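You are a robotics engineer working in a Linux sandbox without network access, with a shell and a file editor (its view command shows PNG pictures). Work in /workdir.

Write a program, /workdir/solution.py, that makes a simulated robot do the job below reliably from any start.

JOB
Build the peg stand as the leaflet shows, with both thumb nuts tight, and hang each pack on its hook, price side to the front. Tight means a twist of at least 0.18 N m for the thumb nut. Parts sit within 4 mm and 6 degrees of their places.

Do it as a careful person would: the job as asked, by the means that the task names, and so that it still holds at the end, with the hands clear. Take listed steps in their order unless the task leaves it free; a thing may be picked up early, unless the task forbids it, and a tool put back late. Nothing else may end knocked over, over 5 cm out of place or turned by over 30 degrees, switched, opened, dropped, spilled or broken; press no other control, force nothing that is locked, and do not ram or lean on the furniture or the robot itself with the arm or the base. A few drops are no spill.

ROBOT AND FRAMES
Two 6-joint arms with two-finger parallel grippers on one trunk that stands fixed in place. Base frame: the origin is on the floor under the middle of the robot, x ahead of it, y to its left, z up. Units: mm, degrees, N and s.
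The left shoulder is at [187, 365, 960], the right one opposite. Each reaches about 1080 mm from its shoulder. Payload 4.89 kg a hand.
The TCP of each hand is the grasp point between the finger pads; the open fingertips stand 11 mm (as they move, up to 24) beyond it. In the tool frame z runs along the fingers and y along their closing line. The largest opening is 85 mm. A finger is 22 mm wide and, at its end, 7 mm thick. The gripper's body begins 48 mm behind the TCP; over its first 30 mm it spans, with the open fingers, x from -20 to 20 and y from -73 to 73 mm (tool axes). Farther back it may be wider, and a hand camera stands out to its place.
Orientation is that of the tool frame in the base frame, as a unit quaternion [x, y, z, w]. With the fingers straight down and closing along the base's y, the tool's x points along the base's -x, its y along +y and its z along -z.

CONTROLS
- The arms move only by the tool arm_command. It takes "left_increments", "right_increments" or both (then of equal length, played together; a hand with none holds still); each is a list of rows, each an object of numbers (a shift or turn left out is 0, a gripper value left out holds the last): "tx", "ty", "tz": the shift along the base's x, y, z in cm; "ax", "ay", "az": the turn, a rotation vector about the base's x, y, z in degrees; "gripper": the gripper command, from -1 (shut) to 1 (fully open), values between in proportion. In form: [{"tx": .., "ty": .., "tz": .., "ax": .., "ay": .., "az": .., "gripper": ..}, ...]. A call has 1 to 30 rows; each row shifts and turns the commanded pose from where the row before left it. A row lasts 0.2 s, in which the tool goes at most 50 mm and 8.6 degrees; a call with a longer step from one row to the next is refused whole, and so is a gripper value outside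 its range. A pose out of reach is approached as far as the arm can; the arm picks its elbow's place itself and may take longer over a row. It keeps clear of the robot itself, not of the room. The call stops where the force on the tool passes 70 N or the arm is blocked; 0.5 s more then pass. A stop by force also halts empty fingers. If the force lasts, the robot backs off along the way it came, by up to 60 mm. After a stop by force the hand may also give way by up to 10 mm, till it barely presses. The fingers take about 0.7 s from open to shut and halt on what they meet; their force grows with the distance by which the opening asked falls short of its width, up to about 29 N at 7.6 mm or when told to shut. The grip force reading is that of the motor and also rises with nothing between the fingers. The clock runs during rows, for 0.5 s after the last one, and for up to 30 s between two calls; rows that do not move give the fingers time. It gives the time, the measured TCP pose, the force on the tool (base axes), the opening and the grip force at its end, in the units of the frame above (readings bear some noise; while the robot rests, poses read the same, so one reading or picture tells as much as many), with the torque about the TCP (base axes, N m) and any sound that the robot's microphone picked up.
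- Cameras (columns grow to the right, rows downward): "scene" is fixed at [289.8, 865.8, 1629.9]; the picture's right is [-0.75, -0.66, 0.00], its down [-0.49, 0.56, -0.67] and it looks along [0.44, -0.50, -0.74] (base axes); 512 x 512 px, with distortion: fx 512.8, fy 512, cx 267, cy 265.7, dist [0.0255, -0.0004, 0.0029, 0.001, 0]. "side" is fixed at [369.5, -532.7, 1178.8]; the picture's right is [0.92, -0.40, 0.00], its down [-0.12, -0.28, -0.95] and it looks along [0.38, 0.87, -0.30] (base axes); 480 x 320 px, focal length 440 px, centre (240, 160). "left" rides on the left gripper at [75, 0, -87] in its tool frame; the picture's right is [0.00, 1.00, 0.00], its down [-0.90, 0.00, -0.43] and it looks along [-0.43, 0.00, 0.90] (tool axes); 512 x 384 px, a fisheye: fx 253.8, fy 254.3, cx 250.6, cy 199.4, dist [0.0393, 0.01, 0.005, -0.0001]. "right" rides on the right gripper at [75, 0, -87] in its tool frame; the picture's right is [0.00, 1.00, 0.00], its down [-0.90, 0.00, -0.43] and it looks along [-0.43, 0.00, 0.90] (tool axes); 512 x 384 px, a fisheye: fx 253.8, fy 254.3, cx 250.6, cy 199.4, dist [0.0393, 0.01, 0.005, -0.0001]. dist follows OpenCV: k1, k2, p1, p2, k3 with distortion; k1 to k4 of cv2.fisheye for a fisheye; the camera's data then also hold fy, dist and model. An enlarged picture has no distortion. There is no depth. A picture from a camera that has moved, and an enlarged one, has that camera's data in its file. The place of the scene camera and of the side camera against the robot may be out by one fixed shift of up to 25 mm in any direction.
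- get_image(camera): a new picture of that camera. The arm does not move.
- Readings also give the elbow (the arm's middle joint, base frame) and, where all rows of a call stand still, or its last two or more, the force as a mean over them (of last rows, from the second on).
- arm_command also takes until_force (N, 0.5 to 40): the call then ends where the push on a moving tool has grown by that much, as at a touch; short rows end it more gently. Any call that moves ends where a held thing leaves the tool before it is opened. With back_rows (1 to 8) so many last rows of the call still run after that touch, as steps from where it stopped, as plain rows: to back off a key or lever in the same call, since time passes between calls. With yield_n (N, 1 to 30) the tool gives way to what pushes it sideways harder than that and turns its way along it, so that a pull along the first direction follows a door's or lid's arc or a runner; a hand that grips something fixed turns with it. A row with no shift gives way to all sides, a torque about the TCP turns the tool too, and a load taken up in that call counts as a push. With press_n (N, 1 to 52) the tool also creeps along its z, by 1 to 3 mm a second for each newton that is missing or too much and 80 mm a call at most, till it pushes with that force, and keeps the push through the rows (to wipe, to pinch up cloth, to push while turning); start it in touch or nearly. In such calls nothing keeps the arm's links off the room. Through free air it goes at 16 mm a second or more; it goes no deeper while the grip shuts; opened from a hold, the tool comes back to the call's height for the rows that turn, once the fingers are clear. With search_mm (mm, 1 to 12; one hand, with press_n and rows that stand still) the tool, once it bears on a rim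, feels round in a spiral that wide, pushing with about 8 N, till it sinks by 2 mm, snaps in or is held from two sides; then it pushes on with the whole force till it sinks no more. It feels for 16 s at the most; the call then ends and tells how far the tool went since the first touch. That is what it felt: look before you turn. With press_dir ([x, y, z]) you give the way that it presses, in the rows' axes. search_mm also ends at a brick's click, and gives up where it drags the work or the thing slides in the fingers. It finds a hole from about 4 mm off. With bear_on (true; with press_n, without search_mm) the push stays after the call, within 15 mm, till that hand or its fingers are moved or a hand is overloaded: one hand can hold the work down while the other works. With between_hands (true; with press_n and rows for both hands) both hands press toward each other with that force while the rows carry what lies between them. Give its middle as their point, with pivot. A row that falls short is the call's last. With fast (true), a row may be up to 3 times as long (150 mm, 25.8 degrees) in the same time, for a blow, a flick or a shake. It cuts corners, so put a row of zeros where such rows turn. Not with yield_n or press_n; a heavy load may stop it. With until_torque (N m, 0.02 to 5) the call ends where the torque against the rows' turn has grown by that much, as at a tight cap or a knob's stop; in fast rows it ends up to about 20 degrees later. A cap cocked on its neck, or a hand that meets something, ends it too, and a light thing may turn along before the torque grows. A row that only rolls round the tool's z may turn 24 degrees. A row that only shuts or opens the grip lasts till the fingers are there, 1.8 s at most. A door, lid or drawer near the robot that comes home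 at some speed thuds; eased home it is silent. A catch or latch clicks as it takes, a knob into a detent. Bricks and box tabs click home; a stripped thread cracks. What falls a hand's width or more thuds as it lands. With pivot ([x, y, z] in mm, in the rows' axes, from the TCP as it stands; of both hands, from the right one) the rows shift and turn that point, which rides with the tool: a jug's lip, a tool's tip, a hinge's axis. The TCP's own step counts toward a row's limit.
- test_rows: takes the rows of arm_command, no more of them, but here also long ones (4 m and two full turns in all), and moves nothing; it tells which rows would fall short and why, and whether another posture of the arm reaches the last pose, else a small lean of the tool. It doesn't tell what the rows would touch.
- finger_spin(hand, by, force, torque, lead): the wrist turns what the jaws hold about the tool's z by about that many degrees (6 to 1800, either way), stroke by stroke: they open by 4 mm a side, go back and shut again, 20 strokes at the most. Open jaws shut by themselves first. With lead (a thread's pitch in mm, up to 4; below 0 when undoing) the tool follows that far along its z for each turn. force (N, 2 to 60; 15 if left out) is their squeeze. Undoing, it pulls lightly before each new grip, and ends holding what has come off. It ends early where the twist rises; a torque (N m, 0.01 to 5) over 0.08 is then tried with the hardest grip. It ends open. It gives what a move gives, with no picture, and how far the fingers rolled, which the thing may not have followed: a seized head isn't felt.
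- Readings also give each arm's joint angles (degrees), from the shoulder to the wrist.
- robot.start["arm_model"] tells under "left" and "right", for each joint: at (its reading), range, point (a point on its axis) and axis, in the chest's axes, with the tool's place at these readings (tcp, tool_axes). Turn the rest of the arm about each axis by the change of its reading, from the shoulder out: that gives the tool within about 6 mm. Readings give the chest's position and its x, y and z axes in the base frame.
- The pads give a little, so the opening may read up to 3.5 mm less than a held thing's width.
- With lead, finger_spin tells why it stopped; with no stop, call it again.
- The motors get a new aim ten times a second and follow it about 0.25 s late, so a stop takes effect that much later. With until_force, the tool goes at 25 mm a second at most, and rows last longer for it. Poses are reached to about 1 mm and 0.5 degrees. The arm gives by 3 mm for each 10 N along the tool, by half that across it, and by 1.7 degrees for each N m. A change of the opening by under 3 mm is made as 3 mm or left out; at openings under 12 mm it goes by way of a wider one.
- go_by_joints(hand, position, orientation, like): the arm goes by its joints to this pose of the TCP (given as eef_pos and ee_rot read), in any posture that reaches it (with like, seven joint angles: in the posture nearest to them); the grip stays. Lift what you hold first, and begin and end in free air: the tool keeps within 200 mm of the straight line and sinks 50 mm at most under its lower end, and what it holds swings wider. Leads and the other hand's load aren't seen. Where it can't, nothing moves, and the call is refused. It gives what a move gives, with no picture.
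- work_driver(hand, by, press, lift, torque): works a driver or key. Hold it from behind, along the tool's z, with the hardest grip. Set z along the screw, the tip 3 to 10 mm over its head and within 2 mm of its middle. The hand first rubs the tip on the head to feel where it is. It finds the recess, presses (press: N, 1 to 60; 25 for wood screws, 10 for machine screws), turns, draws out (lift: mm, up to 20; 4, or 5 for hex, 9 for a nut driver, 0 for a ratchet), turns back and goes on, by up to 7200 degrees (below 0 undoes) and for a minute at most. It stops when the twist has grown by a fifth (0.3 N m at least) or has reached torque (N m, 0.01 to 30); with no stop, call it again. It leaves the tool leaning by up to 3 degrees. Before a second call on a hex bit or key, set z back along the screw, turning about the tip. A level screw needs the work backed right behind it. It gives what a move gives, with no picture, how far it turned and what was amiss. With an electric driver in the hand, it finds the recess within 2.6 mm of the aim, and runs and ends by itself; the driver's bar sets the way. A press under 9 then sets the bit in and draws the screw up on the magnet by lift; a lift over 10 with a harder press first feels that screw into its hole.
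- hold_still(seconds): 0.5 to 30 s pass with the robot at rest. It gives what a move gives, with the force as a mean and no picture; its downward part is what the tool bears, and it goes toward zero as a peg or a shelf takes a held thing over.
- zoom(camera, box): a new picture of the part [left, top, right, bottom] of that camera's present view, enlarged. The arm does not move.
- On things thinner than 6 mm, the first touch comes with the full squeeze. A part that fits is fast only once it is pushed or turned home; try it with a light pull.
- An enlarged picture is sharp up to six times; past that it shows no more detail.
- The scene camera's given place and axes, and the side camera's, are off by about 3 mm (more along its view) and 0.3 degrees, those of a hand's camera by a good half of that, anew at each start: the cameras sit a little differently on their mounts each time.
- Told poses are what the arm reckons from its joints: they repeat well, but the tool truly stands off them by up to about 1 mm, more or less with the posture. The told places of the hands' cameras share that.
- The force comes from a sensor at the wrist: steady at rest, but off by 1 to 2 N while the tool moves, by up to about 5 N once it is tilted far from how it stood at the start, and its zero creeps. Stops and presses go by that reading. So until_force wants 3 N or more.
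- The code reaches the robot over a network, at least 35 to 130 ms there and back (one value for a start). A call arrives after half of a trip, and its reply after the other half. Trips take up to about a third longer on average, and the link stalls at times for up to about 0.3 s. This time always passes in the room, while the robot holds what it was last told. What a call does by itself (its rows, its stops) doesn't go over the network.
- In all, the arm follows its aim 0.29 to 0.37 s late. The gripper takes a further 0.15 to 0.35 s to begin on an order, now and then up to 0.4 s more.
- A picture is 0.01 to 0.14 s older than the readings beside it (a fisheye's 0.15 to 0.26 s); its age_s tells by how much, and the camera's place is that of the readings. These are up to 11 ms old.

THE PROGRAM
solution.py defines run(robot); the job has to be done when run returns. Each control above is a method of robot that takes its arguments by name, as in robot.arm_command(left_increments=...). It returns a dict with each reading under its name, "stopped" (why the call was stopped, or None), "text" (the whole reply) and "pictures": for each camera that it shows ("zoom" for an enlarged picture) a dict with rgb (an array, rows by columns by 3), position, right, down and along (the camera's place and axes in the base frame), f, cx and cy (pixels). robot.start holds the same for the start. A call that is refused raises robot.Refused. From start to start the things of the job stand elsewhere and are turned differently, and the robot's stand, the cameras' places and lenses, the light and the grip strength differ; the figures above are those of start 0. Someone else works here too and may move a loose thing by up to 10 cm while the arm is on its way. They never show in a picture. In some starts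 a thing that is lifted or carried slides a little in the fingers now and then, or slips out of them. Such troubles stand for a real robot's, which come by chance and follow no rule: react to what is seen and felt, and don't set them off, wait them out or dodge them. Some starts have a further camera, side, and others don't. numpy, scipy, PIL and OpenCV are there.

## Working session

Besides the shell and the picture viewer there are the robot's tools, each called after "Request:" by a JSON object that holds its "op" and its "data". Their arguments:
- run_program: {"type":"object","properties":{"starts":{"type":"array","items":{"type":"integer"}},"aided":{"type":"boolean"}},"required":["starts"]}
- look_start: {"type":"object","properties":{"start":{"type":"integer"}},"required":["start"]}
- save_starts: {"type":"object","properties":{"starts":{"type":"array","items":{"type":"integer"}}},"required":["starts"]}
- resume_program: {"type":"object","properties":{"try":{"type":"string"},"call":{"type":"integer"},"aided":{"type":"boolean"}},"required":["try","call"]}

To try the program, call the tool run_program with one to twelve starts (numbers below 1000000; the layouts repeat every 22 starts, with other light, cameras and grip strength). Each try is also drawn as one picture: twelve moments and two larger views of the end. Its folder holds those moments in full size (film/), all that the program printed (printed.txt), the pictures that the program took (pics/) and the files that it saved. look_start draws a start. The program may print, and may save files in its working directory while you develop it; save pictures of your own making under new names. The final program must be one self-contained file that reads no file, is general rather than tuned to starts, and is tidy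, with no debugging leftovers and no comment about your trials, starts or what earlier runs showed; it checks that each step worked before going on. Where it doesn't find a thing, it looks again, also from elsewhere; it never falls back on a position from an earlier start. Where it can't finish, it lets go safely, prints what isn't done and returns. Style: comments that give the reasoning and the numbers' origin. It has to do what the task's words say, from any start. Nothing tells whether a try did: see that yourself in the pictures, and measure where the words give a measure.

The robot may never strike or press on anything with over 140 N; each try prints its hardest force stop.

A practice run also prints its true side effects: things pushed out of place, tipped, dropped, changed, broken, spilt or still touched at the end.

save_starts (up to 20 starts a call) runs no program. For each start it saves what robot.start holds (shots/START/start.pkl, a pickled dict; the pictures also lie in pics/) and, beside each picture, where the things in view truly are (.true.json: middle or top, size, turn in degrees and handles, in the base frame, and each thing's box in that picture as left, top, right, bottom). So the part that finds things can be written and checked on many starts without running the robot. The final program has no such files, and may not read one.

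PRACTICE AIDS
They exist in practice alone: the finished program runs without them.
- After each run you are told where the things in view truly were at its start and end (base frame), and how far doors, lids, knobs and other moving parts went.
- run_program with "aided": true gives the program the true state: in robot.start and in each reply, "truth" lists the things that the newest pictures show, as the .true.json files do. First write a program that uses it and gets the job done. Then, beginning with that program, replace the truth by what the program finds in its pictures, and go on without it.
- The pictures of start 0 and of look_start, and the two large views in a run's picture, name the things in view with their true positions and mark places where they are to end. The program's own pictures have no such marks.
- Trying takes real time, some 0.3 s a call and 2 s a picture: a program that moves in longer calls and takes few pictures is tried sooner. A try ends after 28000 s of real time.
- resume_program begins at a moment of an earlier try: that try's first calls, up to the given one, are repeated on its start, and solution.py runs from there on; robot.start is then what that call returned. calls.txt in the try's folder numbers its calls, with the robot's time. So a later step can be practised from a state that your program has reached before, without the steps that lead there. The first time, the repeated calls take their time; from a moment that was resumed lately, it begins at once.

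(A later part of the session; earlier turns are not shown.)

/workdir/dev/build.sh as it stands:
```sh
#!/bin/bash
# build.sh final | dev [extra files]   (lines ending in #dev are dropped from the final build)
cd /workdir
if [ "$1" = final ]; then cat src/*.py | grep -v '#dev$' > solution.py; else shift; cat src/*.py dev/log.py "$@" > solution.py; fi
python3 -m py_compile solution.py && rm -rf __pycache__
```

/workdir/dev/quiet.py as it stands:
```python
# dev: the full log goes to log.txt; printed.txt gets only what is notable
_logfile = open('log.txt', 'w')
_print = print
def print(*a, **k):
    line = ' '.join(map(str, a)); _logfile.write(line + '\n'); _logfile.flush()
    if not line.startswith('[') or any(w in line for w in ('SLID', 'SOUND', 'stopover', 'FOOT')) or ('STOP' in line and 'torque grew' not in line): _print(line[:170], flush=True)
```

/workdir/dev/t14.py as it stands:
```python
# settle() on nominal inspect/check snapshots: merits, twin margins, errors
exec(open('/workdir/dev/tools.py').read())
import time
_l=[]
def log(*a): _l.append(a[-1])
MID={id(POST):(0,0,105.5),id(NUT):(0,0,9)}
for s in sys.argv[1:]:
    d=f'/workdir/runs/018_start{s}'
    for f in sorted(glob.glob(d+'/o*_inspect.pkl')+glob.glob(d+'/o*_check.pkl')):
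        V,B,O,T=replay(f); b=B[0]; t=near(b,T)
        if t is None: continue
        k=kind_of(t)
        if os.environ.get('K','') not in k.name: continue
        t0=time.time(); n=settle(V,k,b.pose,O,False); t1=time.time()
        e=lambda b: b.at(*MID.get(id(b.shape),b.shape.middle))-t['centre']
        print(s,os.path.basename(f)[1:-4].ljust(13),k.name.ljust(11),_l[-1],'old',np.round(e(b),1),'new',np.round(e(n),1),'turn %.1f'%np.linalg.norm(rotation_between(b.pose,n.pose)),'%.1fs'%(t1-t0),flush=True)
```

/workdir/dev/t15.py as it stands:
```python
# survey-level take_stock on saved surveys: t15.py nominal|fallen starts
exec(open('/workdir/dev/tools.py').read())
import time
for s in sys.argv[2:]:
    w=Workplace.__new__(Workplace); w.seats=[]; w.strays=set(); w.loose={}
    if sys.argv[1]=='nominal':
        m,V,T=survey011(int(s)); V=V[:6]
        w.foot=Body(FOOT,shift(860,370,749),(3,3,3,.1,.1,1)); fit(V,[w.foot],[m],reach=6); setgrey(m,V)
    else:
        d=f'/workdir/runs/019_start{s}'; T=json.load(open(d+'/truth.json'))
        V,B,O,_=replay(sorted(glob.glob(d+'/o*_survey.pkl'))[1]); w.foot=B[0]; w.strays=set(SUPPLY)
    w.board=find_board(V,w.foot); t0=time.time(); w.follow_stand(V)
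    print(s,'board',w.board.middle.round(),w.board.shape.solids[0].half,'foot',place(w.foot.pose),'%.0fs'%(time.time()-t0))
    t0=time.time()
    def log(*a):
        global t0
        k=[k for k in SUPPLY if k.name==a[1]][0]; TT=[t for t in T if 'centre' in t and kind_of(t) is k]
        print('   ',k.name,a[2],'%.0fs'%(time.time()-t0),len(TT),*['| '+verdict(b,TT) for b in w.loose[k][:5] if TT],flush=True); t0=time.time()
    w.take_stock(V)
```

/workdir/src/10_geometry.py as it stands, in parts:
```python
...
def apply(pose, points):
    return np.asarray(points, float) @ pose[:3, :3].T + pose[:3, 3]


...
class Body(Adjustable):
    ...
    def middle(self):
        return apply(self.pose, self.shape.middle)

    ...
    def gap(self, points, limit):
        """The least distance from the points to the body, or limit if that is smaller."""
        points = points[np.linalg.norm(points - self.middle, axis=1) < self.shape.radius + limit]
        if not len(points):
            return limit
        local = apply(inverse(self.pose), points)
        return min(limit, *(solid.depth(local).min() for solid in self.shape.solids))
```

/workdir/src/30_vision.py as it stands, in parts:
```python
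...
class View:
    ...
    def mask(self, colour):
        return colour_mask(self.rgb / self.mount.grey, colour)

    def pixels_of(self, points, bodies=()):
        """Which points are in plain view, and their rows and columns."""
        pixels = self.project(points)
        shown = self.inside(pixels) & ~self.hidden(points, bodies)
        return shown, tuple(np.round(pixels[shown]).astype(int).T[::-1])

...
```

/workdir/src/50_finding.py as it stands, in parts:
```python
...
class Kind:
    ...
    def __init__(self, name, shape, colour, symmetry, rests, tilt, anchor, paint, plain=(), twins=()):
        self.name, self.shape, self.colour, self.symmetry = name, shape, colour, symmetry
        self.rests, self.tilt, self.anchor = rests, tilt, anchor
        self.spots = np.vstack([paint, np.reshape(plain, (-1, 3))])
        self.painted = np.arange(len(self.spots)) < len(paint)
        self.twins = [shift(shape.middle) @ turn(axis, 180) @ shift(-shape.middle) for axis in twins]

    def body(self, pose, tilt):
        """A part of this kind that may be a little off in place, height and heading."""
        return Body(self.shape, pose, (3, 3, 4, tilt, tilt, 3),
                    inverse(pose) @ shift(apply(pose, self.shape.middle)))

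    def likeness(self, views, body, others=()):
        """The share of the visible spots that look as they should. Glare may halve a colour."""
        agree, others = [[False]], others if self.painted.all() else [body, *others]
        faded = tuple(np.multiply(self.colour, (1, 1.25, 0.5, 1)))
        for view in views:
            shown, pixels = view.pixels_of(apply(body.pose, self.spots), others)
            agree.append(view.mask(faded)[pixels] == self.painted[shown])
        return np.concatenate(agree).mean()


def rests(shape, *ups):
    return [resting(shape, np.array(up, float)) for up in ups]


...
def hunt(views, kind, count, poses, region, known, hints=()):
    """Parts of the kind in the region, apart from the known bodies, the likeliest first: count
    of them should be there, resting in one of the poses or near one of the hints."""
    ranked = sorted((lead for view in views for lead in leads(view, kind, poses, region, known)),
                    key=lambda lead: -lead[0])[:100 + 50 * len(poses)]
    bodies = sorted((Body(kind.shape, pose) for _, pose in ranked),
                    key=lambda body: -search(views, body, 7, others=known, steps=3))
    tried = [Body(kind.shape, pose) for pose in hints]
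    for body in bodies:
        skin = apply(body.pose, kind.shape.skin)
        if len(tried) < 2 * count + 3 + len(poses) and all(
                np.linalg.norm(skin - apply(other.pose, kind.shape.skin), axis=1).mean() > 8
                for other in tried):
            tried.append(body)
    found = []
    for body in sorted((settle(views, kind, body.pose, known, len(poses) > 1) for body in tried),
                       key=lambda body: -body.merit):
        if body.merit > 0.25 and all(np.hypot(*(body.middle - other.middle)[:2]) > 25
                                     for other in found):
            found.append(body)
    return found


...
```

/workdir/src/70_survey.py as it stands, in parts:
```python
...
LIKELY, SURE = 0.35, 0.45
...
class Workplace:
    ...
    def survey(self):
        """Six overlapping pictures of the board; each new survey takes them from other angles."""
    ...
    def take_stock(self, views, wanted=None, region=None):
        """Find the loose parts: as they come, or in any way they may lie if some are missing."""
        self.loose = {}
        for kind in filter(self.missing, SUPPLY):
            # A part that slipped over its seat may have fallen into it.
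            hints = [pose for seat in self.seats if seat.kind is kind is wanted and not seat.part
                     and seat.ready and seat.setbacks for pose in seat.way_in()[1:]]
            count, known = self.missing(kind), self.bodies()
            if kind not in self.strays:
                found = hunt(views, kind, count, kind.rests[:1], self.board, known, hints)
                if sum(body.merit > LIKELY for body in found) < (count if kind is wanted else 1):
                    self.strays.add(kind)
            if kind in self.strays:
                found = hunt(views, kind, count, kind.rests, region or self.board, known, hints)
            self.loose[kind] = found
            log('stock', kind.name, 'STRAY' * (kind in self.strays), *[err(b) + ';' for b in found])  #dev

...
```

```bash
cd /workdir; python3 - <<'E'
p='src/50_finding.py'; s=open(p).read()
old=s[s.index('    def likeness(self'):s.index('def rests(shape')]
new='''    def likeness(self, views, body, others=()):
        """The share of the visible paint that has the colour, times that of the plain spots that
        don't. Glare may halve a colour."""
        faded, share = tuple(np.multiply(self.colour, (1, 1.25, 0.5, 1))), 1.0
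        others = [body, *others] if len(self.plain) else others
        for spots, painted in ((self.paint, True), (self.plain, False)):
            agree = [view.mask(faded)[view.pixels_of(apply(body.pose, spots), others)[1]] == painted
                     for view in views]
            share *= np.concatenate([[not painted], *agree]).mean()
        return share


'''
s=s.replace(old,new)
s=s.replace('''        self.spots = np.vstack([paint, np.reshape(plain, (-1, 3))])
        self.painted = np.arange(len(self.spots)) < len(paint)
''','''        self.paint, self.plain = paint, np.reshape(plain, (-1, 3))
''')
open(p,'w').write(s)
p='src/70_survey.py'; s=open(p).read()
s=s.replace("if sum(body.merit > LIKELY for body in found) <","if sum(body.merit > SURE for body in found) <")
open(p,'w').write(s)
E
export OMP_NUM_THREADS=1; (timeout 570 python3 dev/t15.py nominal 6; K=pack python3 dev/t14.py 0 1 6 | cut -c1-54 | paste - -;  timeout 300 python3 dev/t15.py fallen 22) > /tmp/a.txt 2>&1 & timeout 570 python3 dev/t15.py fallen 26 27 > /tmp/b.txt 2>&1; wait; cat /tmp/a.txt /tmp/b.txt
```

```text
6 board [795. 368. 874.] [155. 430. 125.] foot [860.21 368.19 748.84] 1s
    post  2s 2 | m0.63 e1.5 t0/0 | m0.59 e2.4 t0/0
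    orange pack STRAY 48s 1 | m0.75 e2.2 t90/90 | m0.46 e26.0 t94/90
    green pack  3s 1 | m0.68 e1.6 t2/3
    blue pack  5s 1 | m0.75 e2.8 t2/3 | m0.27 e220.3 t3/3
    rail  15s 1 | m0.76 e2.1 t0/0
    thumb nut  3s 2 | m0.70 e2.3 t0/0 | m0.66 e1.7 t0/0
    hook  17s 3 | m0.62 e7.9 t0/1 | m0.55 e3.0 t0/1 | m0.46 e3.5 t1/1 | m0.33 e53.8 t1/1 | m0.32 e289.5 t1/1
0 0379_inspect  orange pack [0.63, 0.36, 0.05, 0.21] o	0 0405_check    orange pack [0.56, 0.25, 0.01, 0.27] o
0 0409_inspect  green pack  [0.62, 0.34, 0.02, 0.22] o	0 0435_check    green pack  [0.6, 0.38, 0.04, 0.22] ol
0 0439_inspect  blue pack   [0.6, 0.31, 0.02, 0.21] ol	0 0465_check    blue pack   [0.59, 0.36, 0.05, 0.19] o
1 0401_inspect  orange pack [0.62, 0.26, 0.04, 0.2] ol	1 0427_check    orange pack [0.56, 0.26, 0.0, 0.3] old
1 0431_inspect  green pack  [0.76, 0.15, 0.02, 0.21] o	1 0446_inspect  green pack  [0.66, 0.03, 0.05, 0.22] o
1 0472_check    green pack  [0.63, 0.4, 0.05, 0.21] ol	1 0476_inspect  blue pack   [0.75, 0.0, 0.03, 0.35] ol
1 0484_inspect  blue pack   [0.73, 0.0, 0.03, 0.35] ol	1 0492_inspect  blue pack   [0.73, 0.0, 0.03, 0.35] ol
1 0500_inspect  blue pack   [0.75, 0.0, 0.03, 0.35] ol	1 0508_inspect  blue pack   [0.74, 0.0, 0.03, 0.35] ol
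1 0516_inspect  blue pack   [0.74, 0.0, 0.03, 0.34] ol	6 0461_inspect  orange pack [0.73, 0.17, 0.11, 0.25] o
6 0476_inspect  orange pack [0.72, 0.18, 0.12, 0.3] ol	6 0502_check    orange pack [0.58, 0.3, 0.02, 0.34] ol
6 0506_inspect  green pack  [0.24, 0.01, 0.32, 0.61] o	6 0532_check    green pack  [0.34, 0.11, 0.0, 0.71] ol
6 0536_inspect  blue pack   [0.57, 0.23, 0.02, 0.16] o	6 0562_check    blue pack   [0.6, 0.37, 0.05, 0.19] ol
22 board [794. 364. 873.] [155. 435. 125.] foot [859.46 369.5  748.49] 1s
    post STRAY 28s 2 | m0.75 e1.8 t0/0 | m0.60 e7.0 t0/0
    orange pack STRAY 31s 1 | m0.77 e1.2 t2/0 | m0.31 e96.1 t107/0
    green pack STRAY 56s 1 | m0.67 e2.0 t87/87 | m0.35 e33.1 t35/87 | m0.34 e67.6 t90/87 | m0.26 e29.4 t95/87
    blue pack STRAY 47s 1 | m0.76 e5.0 t1/0 | m0.28 e263.8 t31/0
    rail STRAY 76s 1 | m0.71 e1.8 t0/0 | m0.38 e125.4 t81/0
    thumb nut STRAY 29s 2 | m0.63 e1.4 t0/0 | m0.60 e2.1 t180/180 | m0.37 e132.4 t75/0 | m0.33 e76.5 t90/0 | m0.26 e61.3 t154/180
26 board [795. 370. 874.] [155. 440. 125.] foot [859.89 369.82 748.66] 1s
    post STRAY 37s 2 | m0.78 e1.9 t90/90 | m0.76 e34.9 t90/90 | m0.62 e6.2 t0/0
    orange pack STRAY 67s 1 | m0.85 e1.9 t70/71
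    green pack STRAY 32s 1 | m0.82 e2.8 t2/0 | m0.27 e38.4 t87/0
    blue pack STRAY 52s 1 | m0.67 e4.3 t6/7 | m0.34 e269.2 t23/7 | m0.28 e300.8 t23/7 | m0.27 e264.4 t33/7
    rail STRAY 68s 1 | m0.71 e1.5 t6/6
    thumb nut STRAY 24s 2 | m0.68 e0.9 t0/0 | m0.63 e1.3 t180/180 | m0.31 e147.8 t90/0 | m0.26 e102.8 t90/0
    hook STRAY 101s 3 | m0.54 e4.7 t1/1 | m0.52 e2.0 t9/9 | m0.48 e133.4 t2/1 | m0.33 e460.2 t0/9 | m0.28 e433.4 t163/9
27 board [795. 363. 873.] [155. 435. 125.] foot [859.96 368.37 748.44] 1s
    post STRAY 34s 2 | m0.85 e2.3 t90/90 | m0.76 e34.3 t90/90 | m0.60 e6.4 t1/0 | m0.54 e30.0 t90/90 | m0.53 e63.6 t90/90
    orange pack STRAY 40s 1 | m0.80 e4.1 t2/0 | m0.34 e43.7 t91/0 | m0.29 e96.9 t107/0
    green pack STRAY 33s 1 | m0.92 e3.2 t90/90 | m0.32 e86.0 t70/90
    blue pack STRAY 53s 1 | m0.76 e5.7 t5/7
```

```bash
cd /workdir; python3 - <<'E'
p='src/50_finding.py'; s=open(p).read()
s=s.replace('''        if body.merit > 0.25 and all(np.hypot(*(body.middle - other.middle)[:2]) > 25
                                     for other in found):
''','''        if body.merit > 0.25 and all(np.hypot(*(body.middle - other.middle)[:2]) > 25
                                     and other.gap(body.middle[None], 9) > 5 for other in found):
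''')
open(p,'w').write(s)
E
dev/build.sh dev dev/quiet.py
```

```text
(no output)
```

Request:
{"op": "run_program", "data": {"starts": [1,3,5,6,22], "aided": true}}

```text
start 1: the program ran to its end; ended at 1590 s after 677 calls; force stops 0; side effects: none; picture: runs/020_start1/film.png
truly, at the start (base frame, mm): stand post middle [710.0, 700.0, 854.0], turned -90.0 degrees; stand post middle [710.0, 610.0, 854.0], turned -90.0 degrees; notched rail middle [697.0, 372.0, 761.0], turned 81.0 degrees; display hook middle [861.0, 745.0, 781.0], turned -90.0 degrees; tea infuser pack middle [858.0, 68.0, 805.0], turned -90.0 degrees; display hook middle [861.0, 670.0, 781.0], turned -90.0 degrees; bottle stopper pack middle [899.0, -22.0, 760.0], turned -90.0 degrees; display hook middle [861.0, 595.0, 781.0], turned -90.0 degrees; oil pourer pack middle [897.0, 162.0, 763.0], turned 91.0 degrees; thumb nut middle [707.0, 150.0, 758.0], turned 17.0 degrees; thumb nut middle [715.0, 45.0, 758.0], turned -90.0 degrees; tea towel middle [773.0, -147.0, 780.0], its own corners [[745.0, -114.0, 745.0], [868.0, -192.0, 745.0], [837.0, -108.0, 745.0], [672.0, -121.0, 745.0]], 17% lying open; blue towel tub middle [790.0, -165.0, 767.0], turned -90.0 degrees; brown work board middle [795.0, 370.0, 764.0], turned -90.0 degrees; stand foot middle [823.0, 370.0, 769.0], turned -90.0 degrees
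truly, at the end (base frame, mm): stand post middle [859.0, 240.0, 860.0], turned -93.0 degrees; stand post middle [861.0, 500.0, 860.0], turned -92.0 degrees; notched rail middle [860.0, 369.0, 942.0], turned 90.0 degrees; display hook middle [826.0, 293.0, 943.0], turned -90.0 degrees; tea infuser pack middle [827.0, 444.0, 886.0], turned -90.0 degrees; display hook middle [826.0, 370.0, 943.0], turned -90.0 degrees; bottle stopper pack middle [827.0, 369.0, 886.0], turned -90.0 degrees; display hook middle [826.0, 444.0, 943.0], turned -90.0 degrees; oil pourer pack middle [826.0, 293.0, 886.0], turned -90.0 degrees; thumb nut middle [861.0, 500.0, 964.0], turned -11.0 degrees; thumb nut middle [859.0, 240.0, 964.0], turned -130.0 degrees
[566 1214s] plan stopover 78 84.59 102.50 [740.9 329.7 760.7]r[-0. 90.  0.]
[610 1366s] plan stopover 29 83.19 147.50 [740.9 329.7 760.7]r[-127.3   -0.  -127.3]
[624 1430s] plan stopover 25 102.42 45.00 [825.8 293.  930.6]r[  0.    0.  179.9]
The stand is built and the packs are hung.

start 3: the program ran to its end; ended at 2985 s after 1141 calls; force stops 0; side effects: none; picture: runs/020_start3/film.png
truly, at the start (base frame, mm): stand post middle [710.0, 700.0, 854.0], turned -90.0 degrees; stand post middle [710.0, 610.0, 854.0], turned -90.0 degrees; notched rail middle [671.0, 371.0, 761.0], turned -116.0 degrees; display hook middle [861.0, 745.0, 781.0], turned -90.0 degrees; tea infuser pack middle [855.0, 68.0, 805.0], turned -90.0 degrees; display hook middle [861.0, 670.0, 781.0], turned -90.0 degrees; bottle stopper pack middle [855.0, -19.0, 805.0], turned -90.0 degrees; display hook middle [861.0, 595.0, 781.0], turned -90.0 degrees; oil pourer pack middle [855.0, 155.0, 805.0], turned -90.0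 degrees; thumb nut middle [715.0, 130.0, 758.0], turned -90.0 degrees; thumb nut middle [715.0, 45.0, 758.0], turned -90.0 degrees; tea towel middle [773.0, -147.0, 780.0], its own corners [[745.0, -114.0, 745.0], [868.0, -192.0, 745.0], [837.0, -108.0, 745.0], [672.0, -121.0, 745.0]], 17% lying open; brown work board middle [795.0, 370.0, 764.0], turned -90.0 degrees; stand foot middle [823.0, 370.0, 769.0], turned -90.0 degrees; blue towel tub middle [790.0, -165.0, 767.0], turned -90.0 degrees
truly, at the end (base frame, mm): stand post middle [859.0, 239.0, 860.0], turned -92.0 degrees; stand post middle [861.0, 500.0, 860.0], turned -92.0 degrees; notched rail middle [860.0, 369.0, 942.0], turned -90.0 degrees; display hook middle [861.0, 745.0, 781.0], turned -90.0 degrees; tea infuser pack middle [828.0, 444.0, 886.0], turned -91.0 degrees; display hook middle [827.0, 369.0, 943.0], turned -90.0 degrees; bottle stopper pack middle [827.0, 369.0, 886.0], turned -90.0 degrees; display hook middle [827.0, 444.0, 943.0], turned -90.0 degrees; oil pourer pack middle [855.0, 155.0, 805.0], turned -90.0 degrees; thumb nut middle [861.0, 500.0, 964.0], turned -157.0 degrees; thumb nut middle [859.0, 239.0, 964.0], turned -133.0 degrees
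left thumb nut: the fingers did not close on the thumb nut
left thumb nut: the left thumb nut meets nothing where it should sit
[221 532s] STOP stopped in row 10 (left hand): the held thing left the tool; the commanded pose is now the measured one
left thumb nut: a move stopped in row 10 (left hand): the held thing left the tool; the commanded pose is now the measured one
[711 1295s] STOP stopped in row 13 (left hand): the held thing left the tool; the commanded pose is now the measured one
[711 1295s] SOUND heard: thud
middle hook: a move stopped in row 13 (left hand): the held thing left the tool; the commanded pose is now the measured one
[733 1357s] plan stopover 18 159.61 33.66 [719.8 306.1 775.4]r[ -2.2  -5.4 -45. ]
[739 1399s] STOP stopped in row 9 (left hand): the held thing left the tool; the commanded pose is now the measured one
middle hook: a move stopped in row 9 (left hand): the held thing left the tool; the commanded pose is now the measured one
[750 1423s] plan stopover 58 188.14 23.78 [696.6 296.5 775.4]r[ -4.5  -4.5 -90. ]
right hook: the right hook does not go home
right hook: the right hook does not go home
right hook: no hook is to be seen
right hook: no hook is to be seen
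right hook: no hook is to be seen
right hook: no hook is to be seen
[1091 2884s] in hand SLID [ 0.1  0.3 -0.3] 0.55 [ 0.6 -0.8  1. ] 0.69 [758.3 443.9 893.7] m0.00 s0.69 t1/1 err[-1.7 -1.1  0.7]
[1128 2955s] in hand SLID [ 0.4 -0.2 -0.1] 0.67 [ 0.8 -0.2 -0.3] 0.73 [771.5 367.  894.9] m0.00 s0.73 t0/0 err[-0.5 -1.  -0.1]
[1132 2963s] in hand SLID [-0.2 -0.2  0.2] 0.64 [ 0.2 -0.2 -0. ] 0.70 [826.  368.3 888.5] m0.00 s0.70 t0/0 err[-0.  -1.7 -0.5]
Not done: right hook, blue pack

start 5: the program ran to its end; ended at 959 s after 469 calls; force stops 0; side effects: none; picture: runs/020_start5/film.png
truly, at the start (base frame, mm): stand post middle [710.0, 700.0, 854.0], turned -90.0 degrees; stand post middle [710.0, 610.0, 854.0], turned -90.0 degrees; notched rail middle [685.0, 370.0, 761.0], turned -90.0 degrees; display hook middle [861.0, 745.0, 781.0], turned -90.0 degrees; tea infuser pack middle [855.0, 68.0, 805.0], turned -90.0 degrees; display hook middle [861.0, 670.0, 781.0], turned -90.0 degrees; bottle stopper pack middle [855.0, -19.0, 805.0], turned -90.0 degrees; display hook middle [861.0, 595.0, 781.0], turned -90.0 degrees; oil pourer pack middle [855.0, 155.0, 805.0], turned -90.0 degrees; thumb nut middle [715.0, 130.0, 758.0], turned -90.0 degrees; thumb nut middle [724.0, 32.0, 758.0], turned 164.0 degrees; tea towel middle [773.0, -147.0, 780.0], its own corners [[745.0, -114.0, 745.0], [868.0, -192.0, 745.0], [837.0, -108.0, 745.0], [672.0, -121.0, 745.0]], 17% lying open; blue towel tub middle [790.0, -165.0, 767.0], turned -90.0 degrees
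truly, at the end (base frame, mm): stand post middle [860.0, 240.0, 860.0], turned -92.0 degrees; stand post middle [860.0, 500.0, 860.0], turned -92.0 degrees; notched rail middle [860.0, 370.0, 942.0], turned 90.0 degrees; display hook middle [826.0, 294.0, 943.0], turned -90.0 degrees; tea infuser pack middle [827.0, 445.0, 886.0], turned -90.0 degrees; display hook middle [826.0, 370.0, 943.0], turned -90.0 degrees; bottle stopper pack middle [826.0, 370.0, 886.0], turned -90.0 degrees; display hook middle [826.0, 444.0, 943.0], turned -90.0 degrees; oil pourer pack middle [828.0, 294.0, 886.0], turned -90.0 degrees; thumb nut middle [860.0, 500.0, 964.0], turned -123.0 degrees; thumb nut middle [860.0, 240.0, 964.0], turned 134.0 degrees
The stand is built and the packs are hung.

start 6: the program ran to its end; ended at 1270 s after 512 calls; force stops 0; side effects: none; picture: runs/020_start6/film.png
truly, at the start (base frame, mm): stand post middle [710.0, 700.0, 854.0], turned -90.0 degrees; stand post middle [710.0, 610.0, 854.0], turned -90.0 degrees; notched rail middle [665.0, 365.0, 761.0], turned -97.0 degrees; display hook middle [861.0, 745.0, 781.0], turned -90.0 degrees; tea infuser pack middle [935.0, 71.0, 760.0], turned -91.0 degrees; display hook middle [861.0, 670.0, 781.0], turned -90.0 degrees; bottle stopper pack middle [852.0, -19.0, 805.0], turned -90.0 degrees; display hook middle [861.0, 595.0, 781.0], turned -90.0 degrees; oil pourer pack middle [858.0, 155.0, 805.0], turned -90.0 degrees; thumb nut middle [699.0, 124.0, 758.0], turned 48.0 degrees; thumb nut middle [707.0, 31.0, 758.0], turned 174.0 degrees; tea towel middle [773.0, -147.0, 780.0], its own corners [[745.0, -114.0, 745.0], [868.0, -192.0, 745.0], [837.0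, -108.0, 745.0], [672.0, -121.0, 745.0]], 17% lying open; brown work board middle [795.0, 370.0, 764.0], turned -90.0 degrees; stand foot middle [823.0, 370.0, 769.0], turned -90.0 degrees; blue towel tub middle [790.0, -165.0, 767.0], turned -90.0 degrees
truly, at the end (base frame, mm): stand post middle [860.0, 240.0, 860.0], turned -92.0 degrees; stand post middle [860.0, 500.0, 860.0], turned -92.0 degrees; notched rail middle [860.0, 370.0, 942.0], turned 90.0 degrees; display hook middle [826.0, 294.0, 943.0], turned -90.0 degrees; tea infuser pack middle [827.0, 444.0, 886.0], turned -90.0 degrees; display hook middle [826.0, 369.0, 943.0], turned -90.0 degrees; bottle stopper pack middle [825.0, 369.0, 886.0], turned -90.0 degrees; display hook middle [826.0, 444.0, 943.0], turned -90.0 degrees; oil pourer pack middle [826.0, 294.0, 886.0], turned -90.0 degrees; thumb nut middle [860.0, 500.0, 964.0], turned 20.0 degrees; thumb nut middle [860.0, 240.0, 964.0], turned 143.0 degrees
[411 997s] plan stopover 76 109.96 102.50 [740.7 329.6 759.8]r[ 0. 90. -0.]
The stand is built and the packs are hung.

start 22: the program ran to its end; ended at 1474 s after 673 calls; force stops 0; side effects: none; picture: runs/020_start22/film.png
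truly, at the start (base frame, mm): stand post middle [710.0, 700.0, 854.0], turned -90.0 degrees; stand post middle [710.0, 610.0, 854.0], turned -90.0 degrees; notched rail middle [704.0, 438.0, 761.0], turned 93.0 degrees; display hook middle [861.0, 745.0, 781.0], turned -90.0 degrees; tea infuser pack middle [855.0, 68.0, 805.0], turned -90.0 degrees; display hook middle [861.0, 670.0, 781.0], turned -90.0 degrees; bottle stopper pack middle [855.0, -19.0, 805.0], turned -90.0 degrees; display hook middle [861.0, 595.0, 781.0], turned -90.0 degrees; oil pourer pack middle [855.0, 155.0, 805.0], turned -90.0 degrees; thumb nut middle [715.0, 130.0, 758.0], turned -90.0 degrees; thumb nut middle [715.0, 45.0, 758.0], turned -90.0 degrees; tea towel middle [773.0, -147.0, 780.0], its own corners [[745.0, -114.0, 745.0], [868.0, -192.0, 745.0], [837.0, -108.0, 745.0], [672.0, -121.0, 745.0]], 17% lying open; blue towel tub middle [790.0, -165.0, 767.0], turned -90.0 degrees; brown work board middle [795.0, 370.0, 764.0], turned -90.0 degrees; stand foot middle [823.0, 370.0, 769.0], turned -90.0 degrees
truly, at the end (base frame, mm): stand post middle [859.0, 239.0, 860.0], turned -92.0 degrees; stand post middle [860.0, 499.0, 860.0], turned -92.0 degrees; notched rail middle [859.0, 369.0, 942.0], turned -90.0 degrees; display hook middle [861.0, 745.0, 781.0], turned -90.0 degrees; tea infuser pack middle [855.0, 68.0, 805.0], turned -90.0 degrees; display hook middle [826.0, 370.0, 943.0], turned -90.0 degrees; bottle stopper pack middle [855.0, -19.0, 805.0], turned -90.0 degrees; display hook middle [826.0, 443.0, 943.0], turned -90.0 degrees; oil pourer pack middle [855.0, 155.0, 805.0], turned -90.0 degrees; thumb nut middle [860.0, 499.0, 964.0], turned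 -127.0 degrees; thumb nut middle [859.0, 239.0, 964.0], turned -126.0 degrees; stand foot middle [822.0, 369.0, 769.0], turned -90.0 degrees; peg stand leaflet middle [1092.0, 426.0, 873.0], turned -92.0 degrees; brown work board middle [795.0, 370.0, 764.0], turned -90.0 degrees
rail: the fingers did not close on the rail
right hook: no hook is to be seen
right hook: there is no clear way for the arm
right hook: there is no clear way for the arm
right hook: there is no clear way for the arm
right hook: there is no clear way for the arm
right hook: there is no clear way for the arm
orange pack: there is no clear way for the arm
orange pack: there is no clear way for the arm
orange pack: there is no clear way for the arm
orange pack: there is no clear way for the arm
orange pack: there is no clear way for the arm
orange pack: there is no clear way for the arm
green pack: there is no clear way for the arm
green pack: there is no clear way for the arm
green pack: there is no clear way for the arm
green pack: there is no clear way for the arm
green pack: there is no clear way for the arm
green pack: there is no clear way for the arm
there is no clear way for the arm
Not done: right hook, orange pack, green pack, blue pack
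```

```bash
cd /workdir; grep -v -e '  more' -e stroke -e settle runs/020_start22/log.txt | awk 'NR>=1' | cut -c1-230 | grep -n -e stock -e examined -e plan -e hook -e rail: -e recover -e hover | head -70
```

```text
2:[16 23s] stock post  [708.6 700.5 852.7] m0.63 s0.67 t0/0 err[-1.4  0.5 -0.7]; [707.3 610.9 855.8] m0.60 s0.67 t0/0 err[-2.7  0.9  2.5];
3:[16 23s] stock orange pack  [854.   68.  802.1] m0.74 s0.77 t2/0 err[-1.   0.  -2.9];
4:[16 23s] stock green pack  [855.5 -19.7 805.7] m0.79 s0.83 t2/0 err[ 0.5 -0.7  0.7];
5:[16 23s] stock blue pack  [854.1 154.9 803.4] m0.71 s0.79 t1/0 err[-0.9 -0.1 -1.6]; [825.5 -65.  799.6] m0.27 s0.29 t1/0 err[-29.5 -46.   -5.4];
6:[16 23s] stock rail  [702.9 437.9 761.1] m0.85 s0.85 t0/0 err[-1.1 -0.1  0.1];
7:[16 23s] stock thumb nut  [713.9 130.1 756.4] m0.71 s0.72 t0/0 err[-1.1  0.1 -0.6]; [713.9  45.2 757. ] m0.68 s0.70 t0/0 err[-1.1  0.2 -0. ];
8:[16 23s] stock hook  [861.2 670.3 778. ] m0.64 s0.65 t0/1 err[ 0.2  0.3 -3. ]; [861.  594.6 781.2] m0.55 s0.56 t1/1 err[-0.  -0.4  0.2]; [848.9 -22.3 774.4] m0.32 s0.38 t1/1 err[ -12.1 -617.3   -6.6]; [760.4 403.6 765.2] m0.30 s0.
12:[49 109s] examined post [709.1 609.5 853.6] m0.62 s0.66 t0/0 err[-0.9 -0.5  0.2]
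13:[49 109s] plan  0 0.11 0 [859.4 499.5 754.3]r[-0.  0. -0.]
14:[51 112s] hover 0.76 [709.1 609.4 853.3] m0.00 s0.70 t0/0 err[-0.9 -0.6 -0.1]
22:[77 160s] examined post [709.  699.3 853.7] m0.60 s0.65 t0/0 err[-1.  -0.7  0.3]
23:[77 160s] plan  0 0.26 0 [859.3 239.5 754.3]r[-0.  0. -0.]
24:[79 163s] hover 0.76 [709.  699.3 853.5] m0.00 s0.68 t0/0 err[-1.  -0.7  0.2]
32:[104 212s] examined rail [703.  437.3 762.4] m0.82 s0.82 t0/0 err[-1.  -0.7  1.4]
33:[104 212s] plan  0 44.25 0 [859.3 369.5 929.3]r[ 0.  0. -0.]
34:[106 216s] hover 0.77 [703.4 437.3 761.7] m0.00 s0.80 t0/0 err[-0.6 -0.7  0.7]
36:rail: the fingers did not close on the rail
37:[110 224s] recover [703.1 437.6 778.6]r[123.6 130.4   0.2] 0.00 False [([666, 496, 761], 93.0, 0)]
41:[124 252s] examined rail [665.3 494.7 761.7] m0.78 s0.82 t0/0 err[-0.7 -1.3  0.7]
42:[128 284s] examined rail [665.1 495.1 762.1] m0.80 s0.80 t0/0 err[-0.9 -0.9  1.1]
43:[128 284s] plan  1 44.25 0 [859.2 369.6 929.3]r[ 0.   0.  -0.1]
44:[130 311s] hover 0.75 [665.5 495.1 761.5] m0.00 s0.79 t0/0 err[-0.5 -0.9  0.5]
52:[156 364s] examined thumb nut [714.6 129.6 756.8] m0.58 s0.61 t0/0 err[-0.4 -0.4 -0.2]
53:[156 364s] plan  0 0.06 0 [859.4 499.7 961.3]r[ 0.  0. -0.]
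54:[158 368s] hover 0.44 [714.4 129.7 756.8] m0.00 s0.55 t0/0 err[-0.6 -0.3 -0.2]
66:[341 636s] examined thumb nut [714.2  44.5 757.3] m0.61 s0.62 t0/0 err[-0.8 -0.5  0.3]
67:[341 636s] plan  1 0.03 0 [858.6 239.4 961.3]r[ 0.  0. -0.]
68:[343 640s] hover 0.51 [714.1  44.5 757.3] m0.00 s0.59 t0/0 err[-0.9 -0.5  0.3]
80:[556 930s] examined hook [860.6 594.5 781.6] m0.50 s0.53 t0/1 err[-0.4 -0.5  0.6]
81:[556 930s] plan  0 45.12 0 [859.3 443.4 950.3]r[ 0.   0.  -0.4]
82:[558 934s] hover 0.53 [860.3 594.5 781.8] m0.00 s0.54 t0/1 err[-0.7 -0.5  0.8]
88:[579 977s] check left hook True [-0.  -0.3  1.2 -0.3 -0.5  0. ] [825.5 443.2 943.4] m0.64 s0.73 t1/2 err[-0.5  0.2  0.4]
90:[583 986s] examined hook [860.8 669.4 781.6] m0.44 s0.47 t1/1 err[-0.2 -0.6  0.6]
91:[583 986s] plan  1 44.92 0 [858.8 368.4 950.3]r[ 0.   0.  -0.4]
92:[585 1013s] hover 0.45 [860.7 669.  780.9] m0.00 s0.45 t2/1 err[-0.3 -1.  -0.1]
98:[606 1054s] check middle hook True [ 0.1  0.5  1.  -0.1 -0.4 -0.1] [825.1 369.1 943.3] m0.62 s0.71 t0/2 err[-0.9 -0.9  0.3]
100:[610 1063s] examined hook [847.9 -36.1 769.2] m0.11 s0.21 t1/2 err[  21.9 -406.1 -173.8]
101:[622 1099s] stock orange pack  [855.6  67.  807.8] m0.81 s0.82 t2/0 err[ 0.6 -1.   2.8];
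102:[622 1099s] stock green pack  [855.8 -20.4 807.4] m0.82 s0.86 t2/0 err[ 0.8 -1.4  2.4];
103:[622 1099s] stock blue pack  [854.7 153.9 809.9] m0.71 s0.79 t2/0 err[-0.3 -1.1  4.9]; [828.9 -72.2 802.9] m0.36 s0.37 t1/0 err[-26.1 -53.2  -2.1];
104:[622 1099s] stock hook STRAY [833.6 514.3 772.9] m0.35 s0.45 t11/2 err[   7.6   71.3 -170.1]; [882.1 457.3 767.2] m0.33 s0.40 t0/2 err[  56.1   14.3 -175.8]; [894.7 588.4 800.4] m0.32 s0.40 t0/1 err[  33.7 -156.6   19.4]; [849.4 -
105:[626 1137s] examined hook [834.7 517.8 763.1] m0.17 s0.24 t11/2 err[   8.7   74.8 -179.9]
106:[631 1179s] examined hook [874.8 495.3 751.1] m0.36 s0.49 t27/2 err[  48.8   52.3 -191.9]
107:[635 1208s] examined hook [882.5 503.5 740.1] m0.08 s0.14 t27/2 err[  56.5   60.5 -202.9]
108:[639 1234s] examined hook [951.2 560.5 759.5] m0.28 s0.29 t164/1 err[  90.2 -184.5  -21.5]
109:[643 1266s] examined hook [850.1 -26.4 753.8] m0.15 s0.19 t163/2 err[  24.1 -396.4 -189.2]
110:right hook: no hook is to be seen
111:[644 1290s] recover [808.6  -2.5 869.5]r[ 48.1 133.  -17.3] 16.60 False [([861, 745, 781], -90.0, 1), ([826, 370, 943], -90.0, 2), ([826, 443, 943], -90.0, 2)]
114:[652 1302s] examined hook [943.2 282.3 742.2] m0.49 s0.53 t81/2 err[ 117.2  -87.7 -200.8]
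115:[656 1345s] examined hook [942.8 281.4 742. ] m0.05 s0.05 t81/2 err[ 116.8  -88.6 -201. ]
116:right hook: there is no clear way for the arm
117:[657 1371s] recover [943.2 306.  863.8]r[113.3 113.3 -25.5] 16.60 False [([861, 745, 781], -90.0, 1), ([826, 370, 943], -90.0, 2), ([826, 443, 943], -90.0, 2)]
119:right hook: there is no clear way for the arm
120:[658 1377s] recover [943.2 306.  863.8]r[113.3 113.3 -25.5] 16.60 False [([861, 745, 781], -90.0, 1), ([826, 370, 943], -90.0, 2), ([826, 443, 943], -90.0, 2)]
122:right hook: there is no clear way for the arm
123:[659 1383s] recover [943.2 306.  863.8]r[113.3 113.3 -25.5] 16.60 False [([861, 745, 781], -90.0, 1), ([826, 370, 943], -90.0, 2), ([826, 443, 943], -90.0, 2)]
125:right hook: there is no clear way for the arm
126:[660 1389s] recover [943.2 306.  863.8]r[113.3 113.3 -25.5] 16.60 False [([861, 745, 781], -90.0, 1), ([826, 370, 943], -90.0, 2), ([826, 443, 943], -90.0, 2)]
128:right hook: there is no clear way for the arm
129:[661 1396s] recover [943.2 306.  863.8]r[113.3 113.3 -25.5] 16.60 False [([861, 745, 781], -90.0, 1), ([826, 370, 943], -90.0, 2), ([826, 443, 943], -90.0, 2)]
132:[662 1402s] recover [943.2 306.  863.8]r[113.3 113.3 -25.5] 16.60 False [([855, 68, 805], -90.0, 0), ([855, -19, 805], -90.0, 0), ([855, 155, 805], -90.0, 0)]
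135:[663 1409s] recover [943.2 306.  863.8]r[113.3 113.3 -25.5] 16.60 False [([855, 68, 805], -90.0, 0), ([855, -19, 805], -90.0, 0), ([855, 155, 805], -90.0, 0)]
138:[664 1416s] recover [943.2 306.  863.8]r[113.3 113.3 -25.5] 16.60 False [([855, 68, 805], -90.0, 0), ([855, -19, 805], -90.0, 0), ([855, 155, 805], -90.0, 0)]
141:[665 1422s] recover [943.2 306.  863.8]r[113.3 113.3 -25.5] 16.60 False [([855, 68, 805], -90.0, 0), ([855, -19, 805], -90.0, 0), ([855, 155, 805], -90.0, 0)]
144:[666 1428s] recover [943.2 306.  863.8]r[113.3 113.3 -25.5] 16.60 False [([855, 68, 805], -90.0, 0), ([855, -19, 805], -90.0, 0), ([855, 155, 805], -90.0, 0)]
147:[667 1435s] recover [943.2 306.  863.8]r[113.3 113.3 -25.5] 16.60 False [([855, 68, 805], -90.0, 0), ([855, -19, 805], -90.0, 0), ([855, 155, 805], -90.0, 0)]
150:[668 1442s] recover [943.2 306.  863.8]r[113.3 113.3 -25.5] 16.60 False [([855, 68, 805], -90.0, 0), ([855, -19, 805], -90.0, 0), ([855, 155, 805], -90.0, 0)]
153:[669 1448s] recover [943.2 306.  863.8]r[113.3 113.3 -25.5] 16.60 False [([855, 68, 805], -90.0, 0), ([855, -19, 805], -90.0, 0), ([855, 155, 805], -90.0, 0)]
156:[670 1455s] recover [943.2 306.  863.8]r[113.3 113.3 -25.5] 16.60 False [([855, 68, 805], -90.0, 0), ([855, -19, 805], -90.0, 0), ([855, 155, 805], -90.0, 0)]
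159:[671 1461s] recover [943.2 306.  863.8]r[113.3 113.3 -25.5] 16.60 False [([855, 68, 805], -90.0, 0), ([855, -19, 805], -90.0, 0), ([855, 155, 805], -90.0, 0)]
```

```bash
cd /workdir; ls runs/020_start22/*survey.jpg runs/020_start3/*survey.jpg; sed -n '/158 368s/,/341 636s/p' runs/020_start22/log.txt | cut -c1-150 | awk 'NR<14 || NR%6==0'; python3 - <<'E'
import cv2,numpy as np,glob
ims=[cv2.imread(f) for f in sorted(glob.glob('/workdir/runs/020_start22/*survey.jpg'))+sorted(glob.glob('/workdir/runs/020_start3/*survey.jpg'))[-3:]]
w=max(i.shape[1] for i in ims)
M=np.vstack([cv2.copyMakeBorder(i,0,0,0,w-i.shape[1],0) for i in ims]); cv2.imwrite('/tmp/m.png',cv2.resize(M,None,fx=.55,fy=.55,interpolation=cv2.INTER_AREA))
E
```

```text
runs/020_start22/o0016_survey.jpg
runs/020_start22/o0622_survey.jpg
runs/020_start3/o0016_survey.jpg
runs/020_start3/o0163_survey.jpg
runs/020_start3/o0211_survey.jpg
runs/020_start3/o0729_survey.jpg
runs/020_start3/o0776_survey.jpg
runs/020_start3/o0833_survey.jpg
runs/020_start3/o0937_survey.jpg
runs/020_start3/o0976_survey.jpg
runs/020_start3/o1017_survey.jpg
runs/020_start3/o1054_survey.jpg
[158 368s] hover 0.44 [714.4 129.7 756.8] m0.00 s0.55 t0/0 err[-0.6 -0.3 -0.2]
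[161 375s] gripped 30.00 [714.4 129.6 776.6]r[   0.2 -180.    -0.3]
[165 387s] helper [ 537.6  263.7 1151.4]r[-21.6 123.7  11.6] [0.5 1.3 0.2]r[-0.1 -0.   0.1] [0.81, 0.64, 0.87, 0.67]
[167 387s] in hand  [-0.1 -0.7  0.1] 0.40 [ 0.  -0.9  0.1] 0.40 [ 859.   500.  1002.6] m0.00 s0.40 t0/1 err[-0.   1.   0.6]
[170 390s] in hand  [ 0.3 -0.1  0.2] 0.46 [ 0.5 -0.2  0.2] 0.46 [858.7 499.7 977.3] m0.00 s0.46 t0/1 err[-0.3  0.7  0.3]
[172 394s] peck [0. 0.] True 1.93 [-0.1 -1.1 -0.2]
[179 408s]    settle thumb nut [0.57, 0.46]
[179 408s] check left thumb nut True [  0.1  -0.4   1.3   0.2  -0.4 -30. ] [859.4 499.2 970.6] m0.57 s0.59 t0/0 err[-0.6 -0.8  0.6]
[188 426s] stroke 30.00 -164.70 [859.3 499.  989.4] [ 0.  -0.4 -0.6]
[192 435s] stroke 29.60 -165.20 [859.2 499.1 988.3] [ 0.5 -0.6  2.5]
[196 445s] stroke 29.60 -164.80 [859.2 499.1 986.4] [ 0.3 -0.6 -0.4]
[200 455s] stroke 30.00 -165.00 [859.5 499.  984.8] [-0.1 -0.7 -0.6]
[204 467s] stroke 29.20 -164.90 [859.2 499.1 983.7] [ 0.3 -0.1 -0.6]
[221 495s]   more -57.80 0.21
[239 514s]   more -114.50 0.15
[254 529s] stroke 29.60 -160.60 [859.6 498.6 982.2] [ 0.6 -1.6 -0.4]
[275 553s]   more 129.30 0.19
[293 571s]   more 74.50 0.15
[311 590s]   more 23.70 0.22
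[329 612s]    settle thumb nut [0.59, 0.47]
[337 628s] check rail True [-0.4 -0.8  1.5 -0.  -0.3  0.2] [858.5 368.7 943.3] m0.64 s0.68 t0/0 err[-1.5 -0.3  1.3]
```

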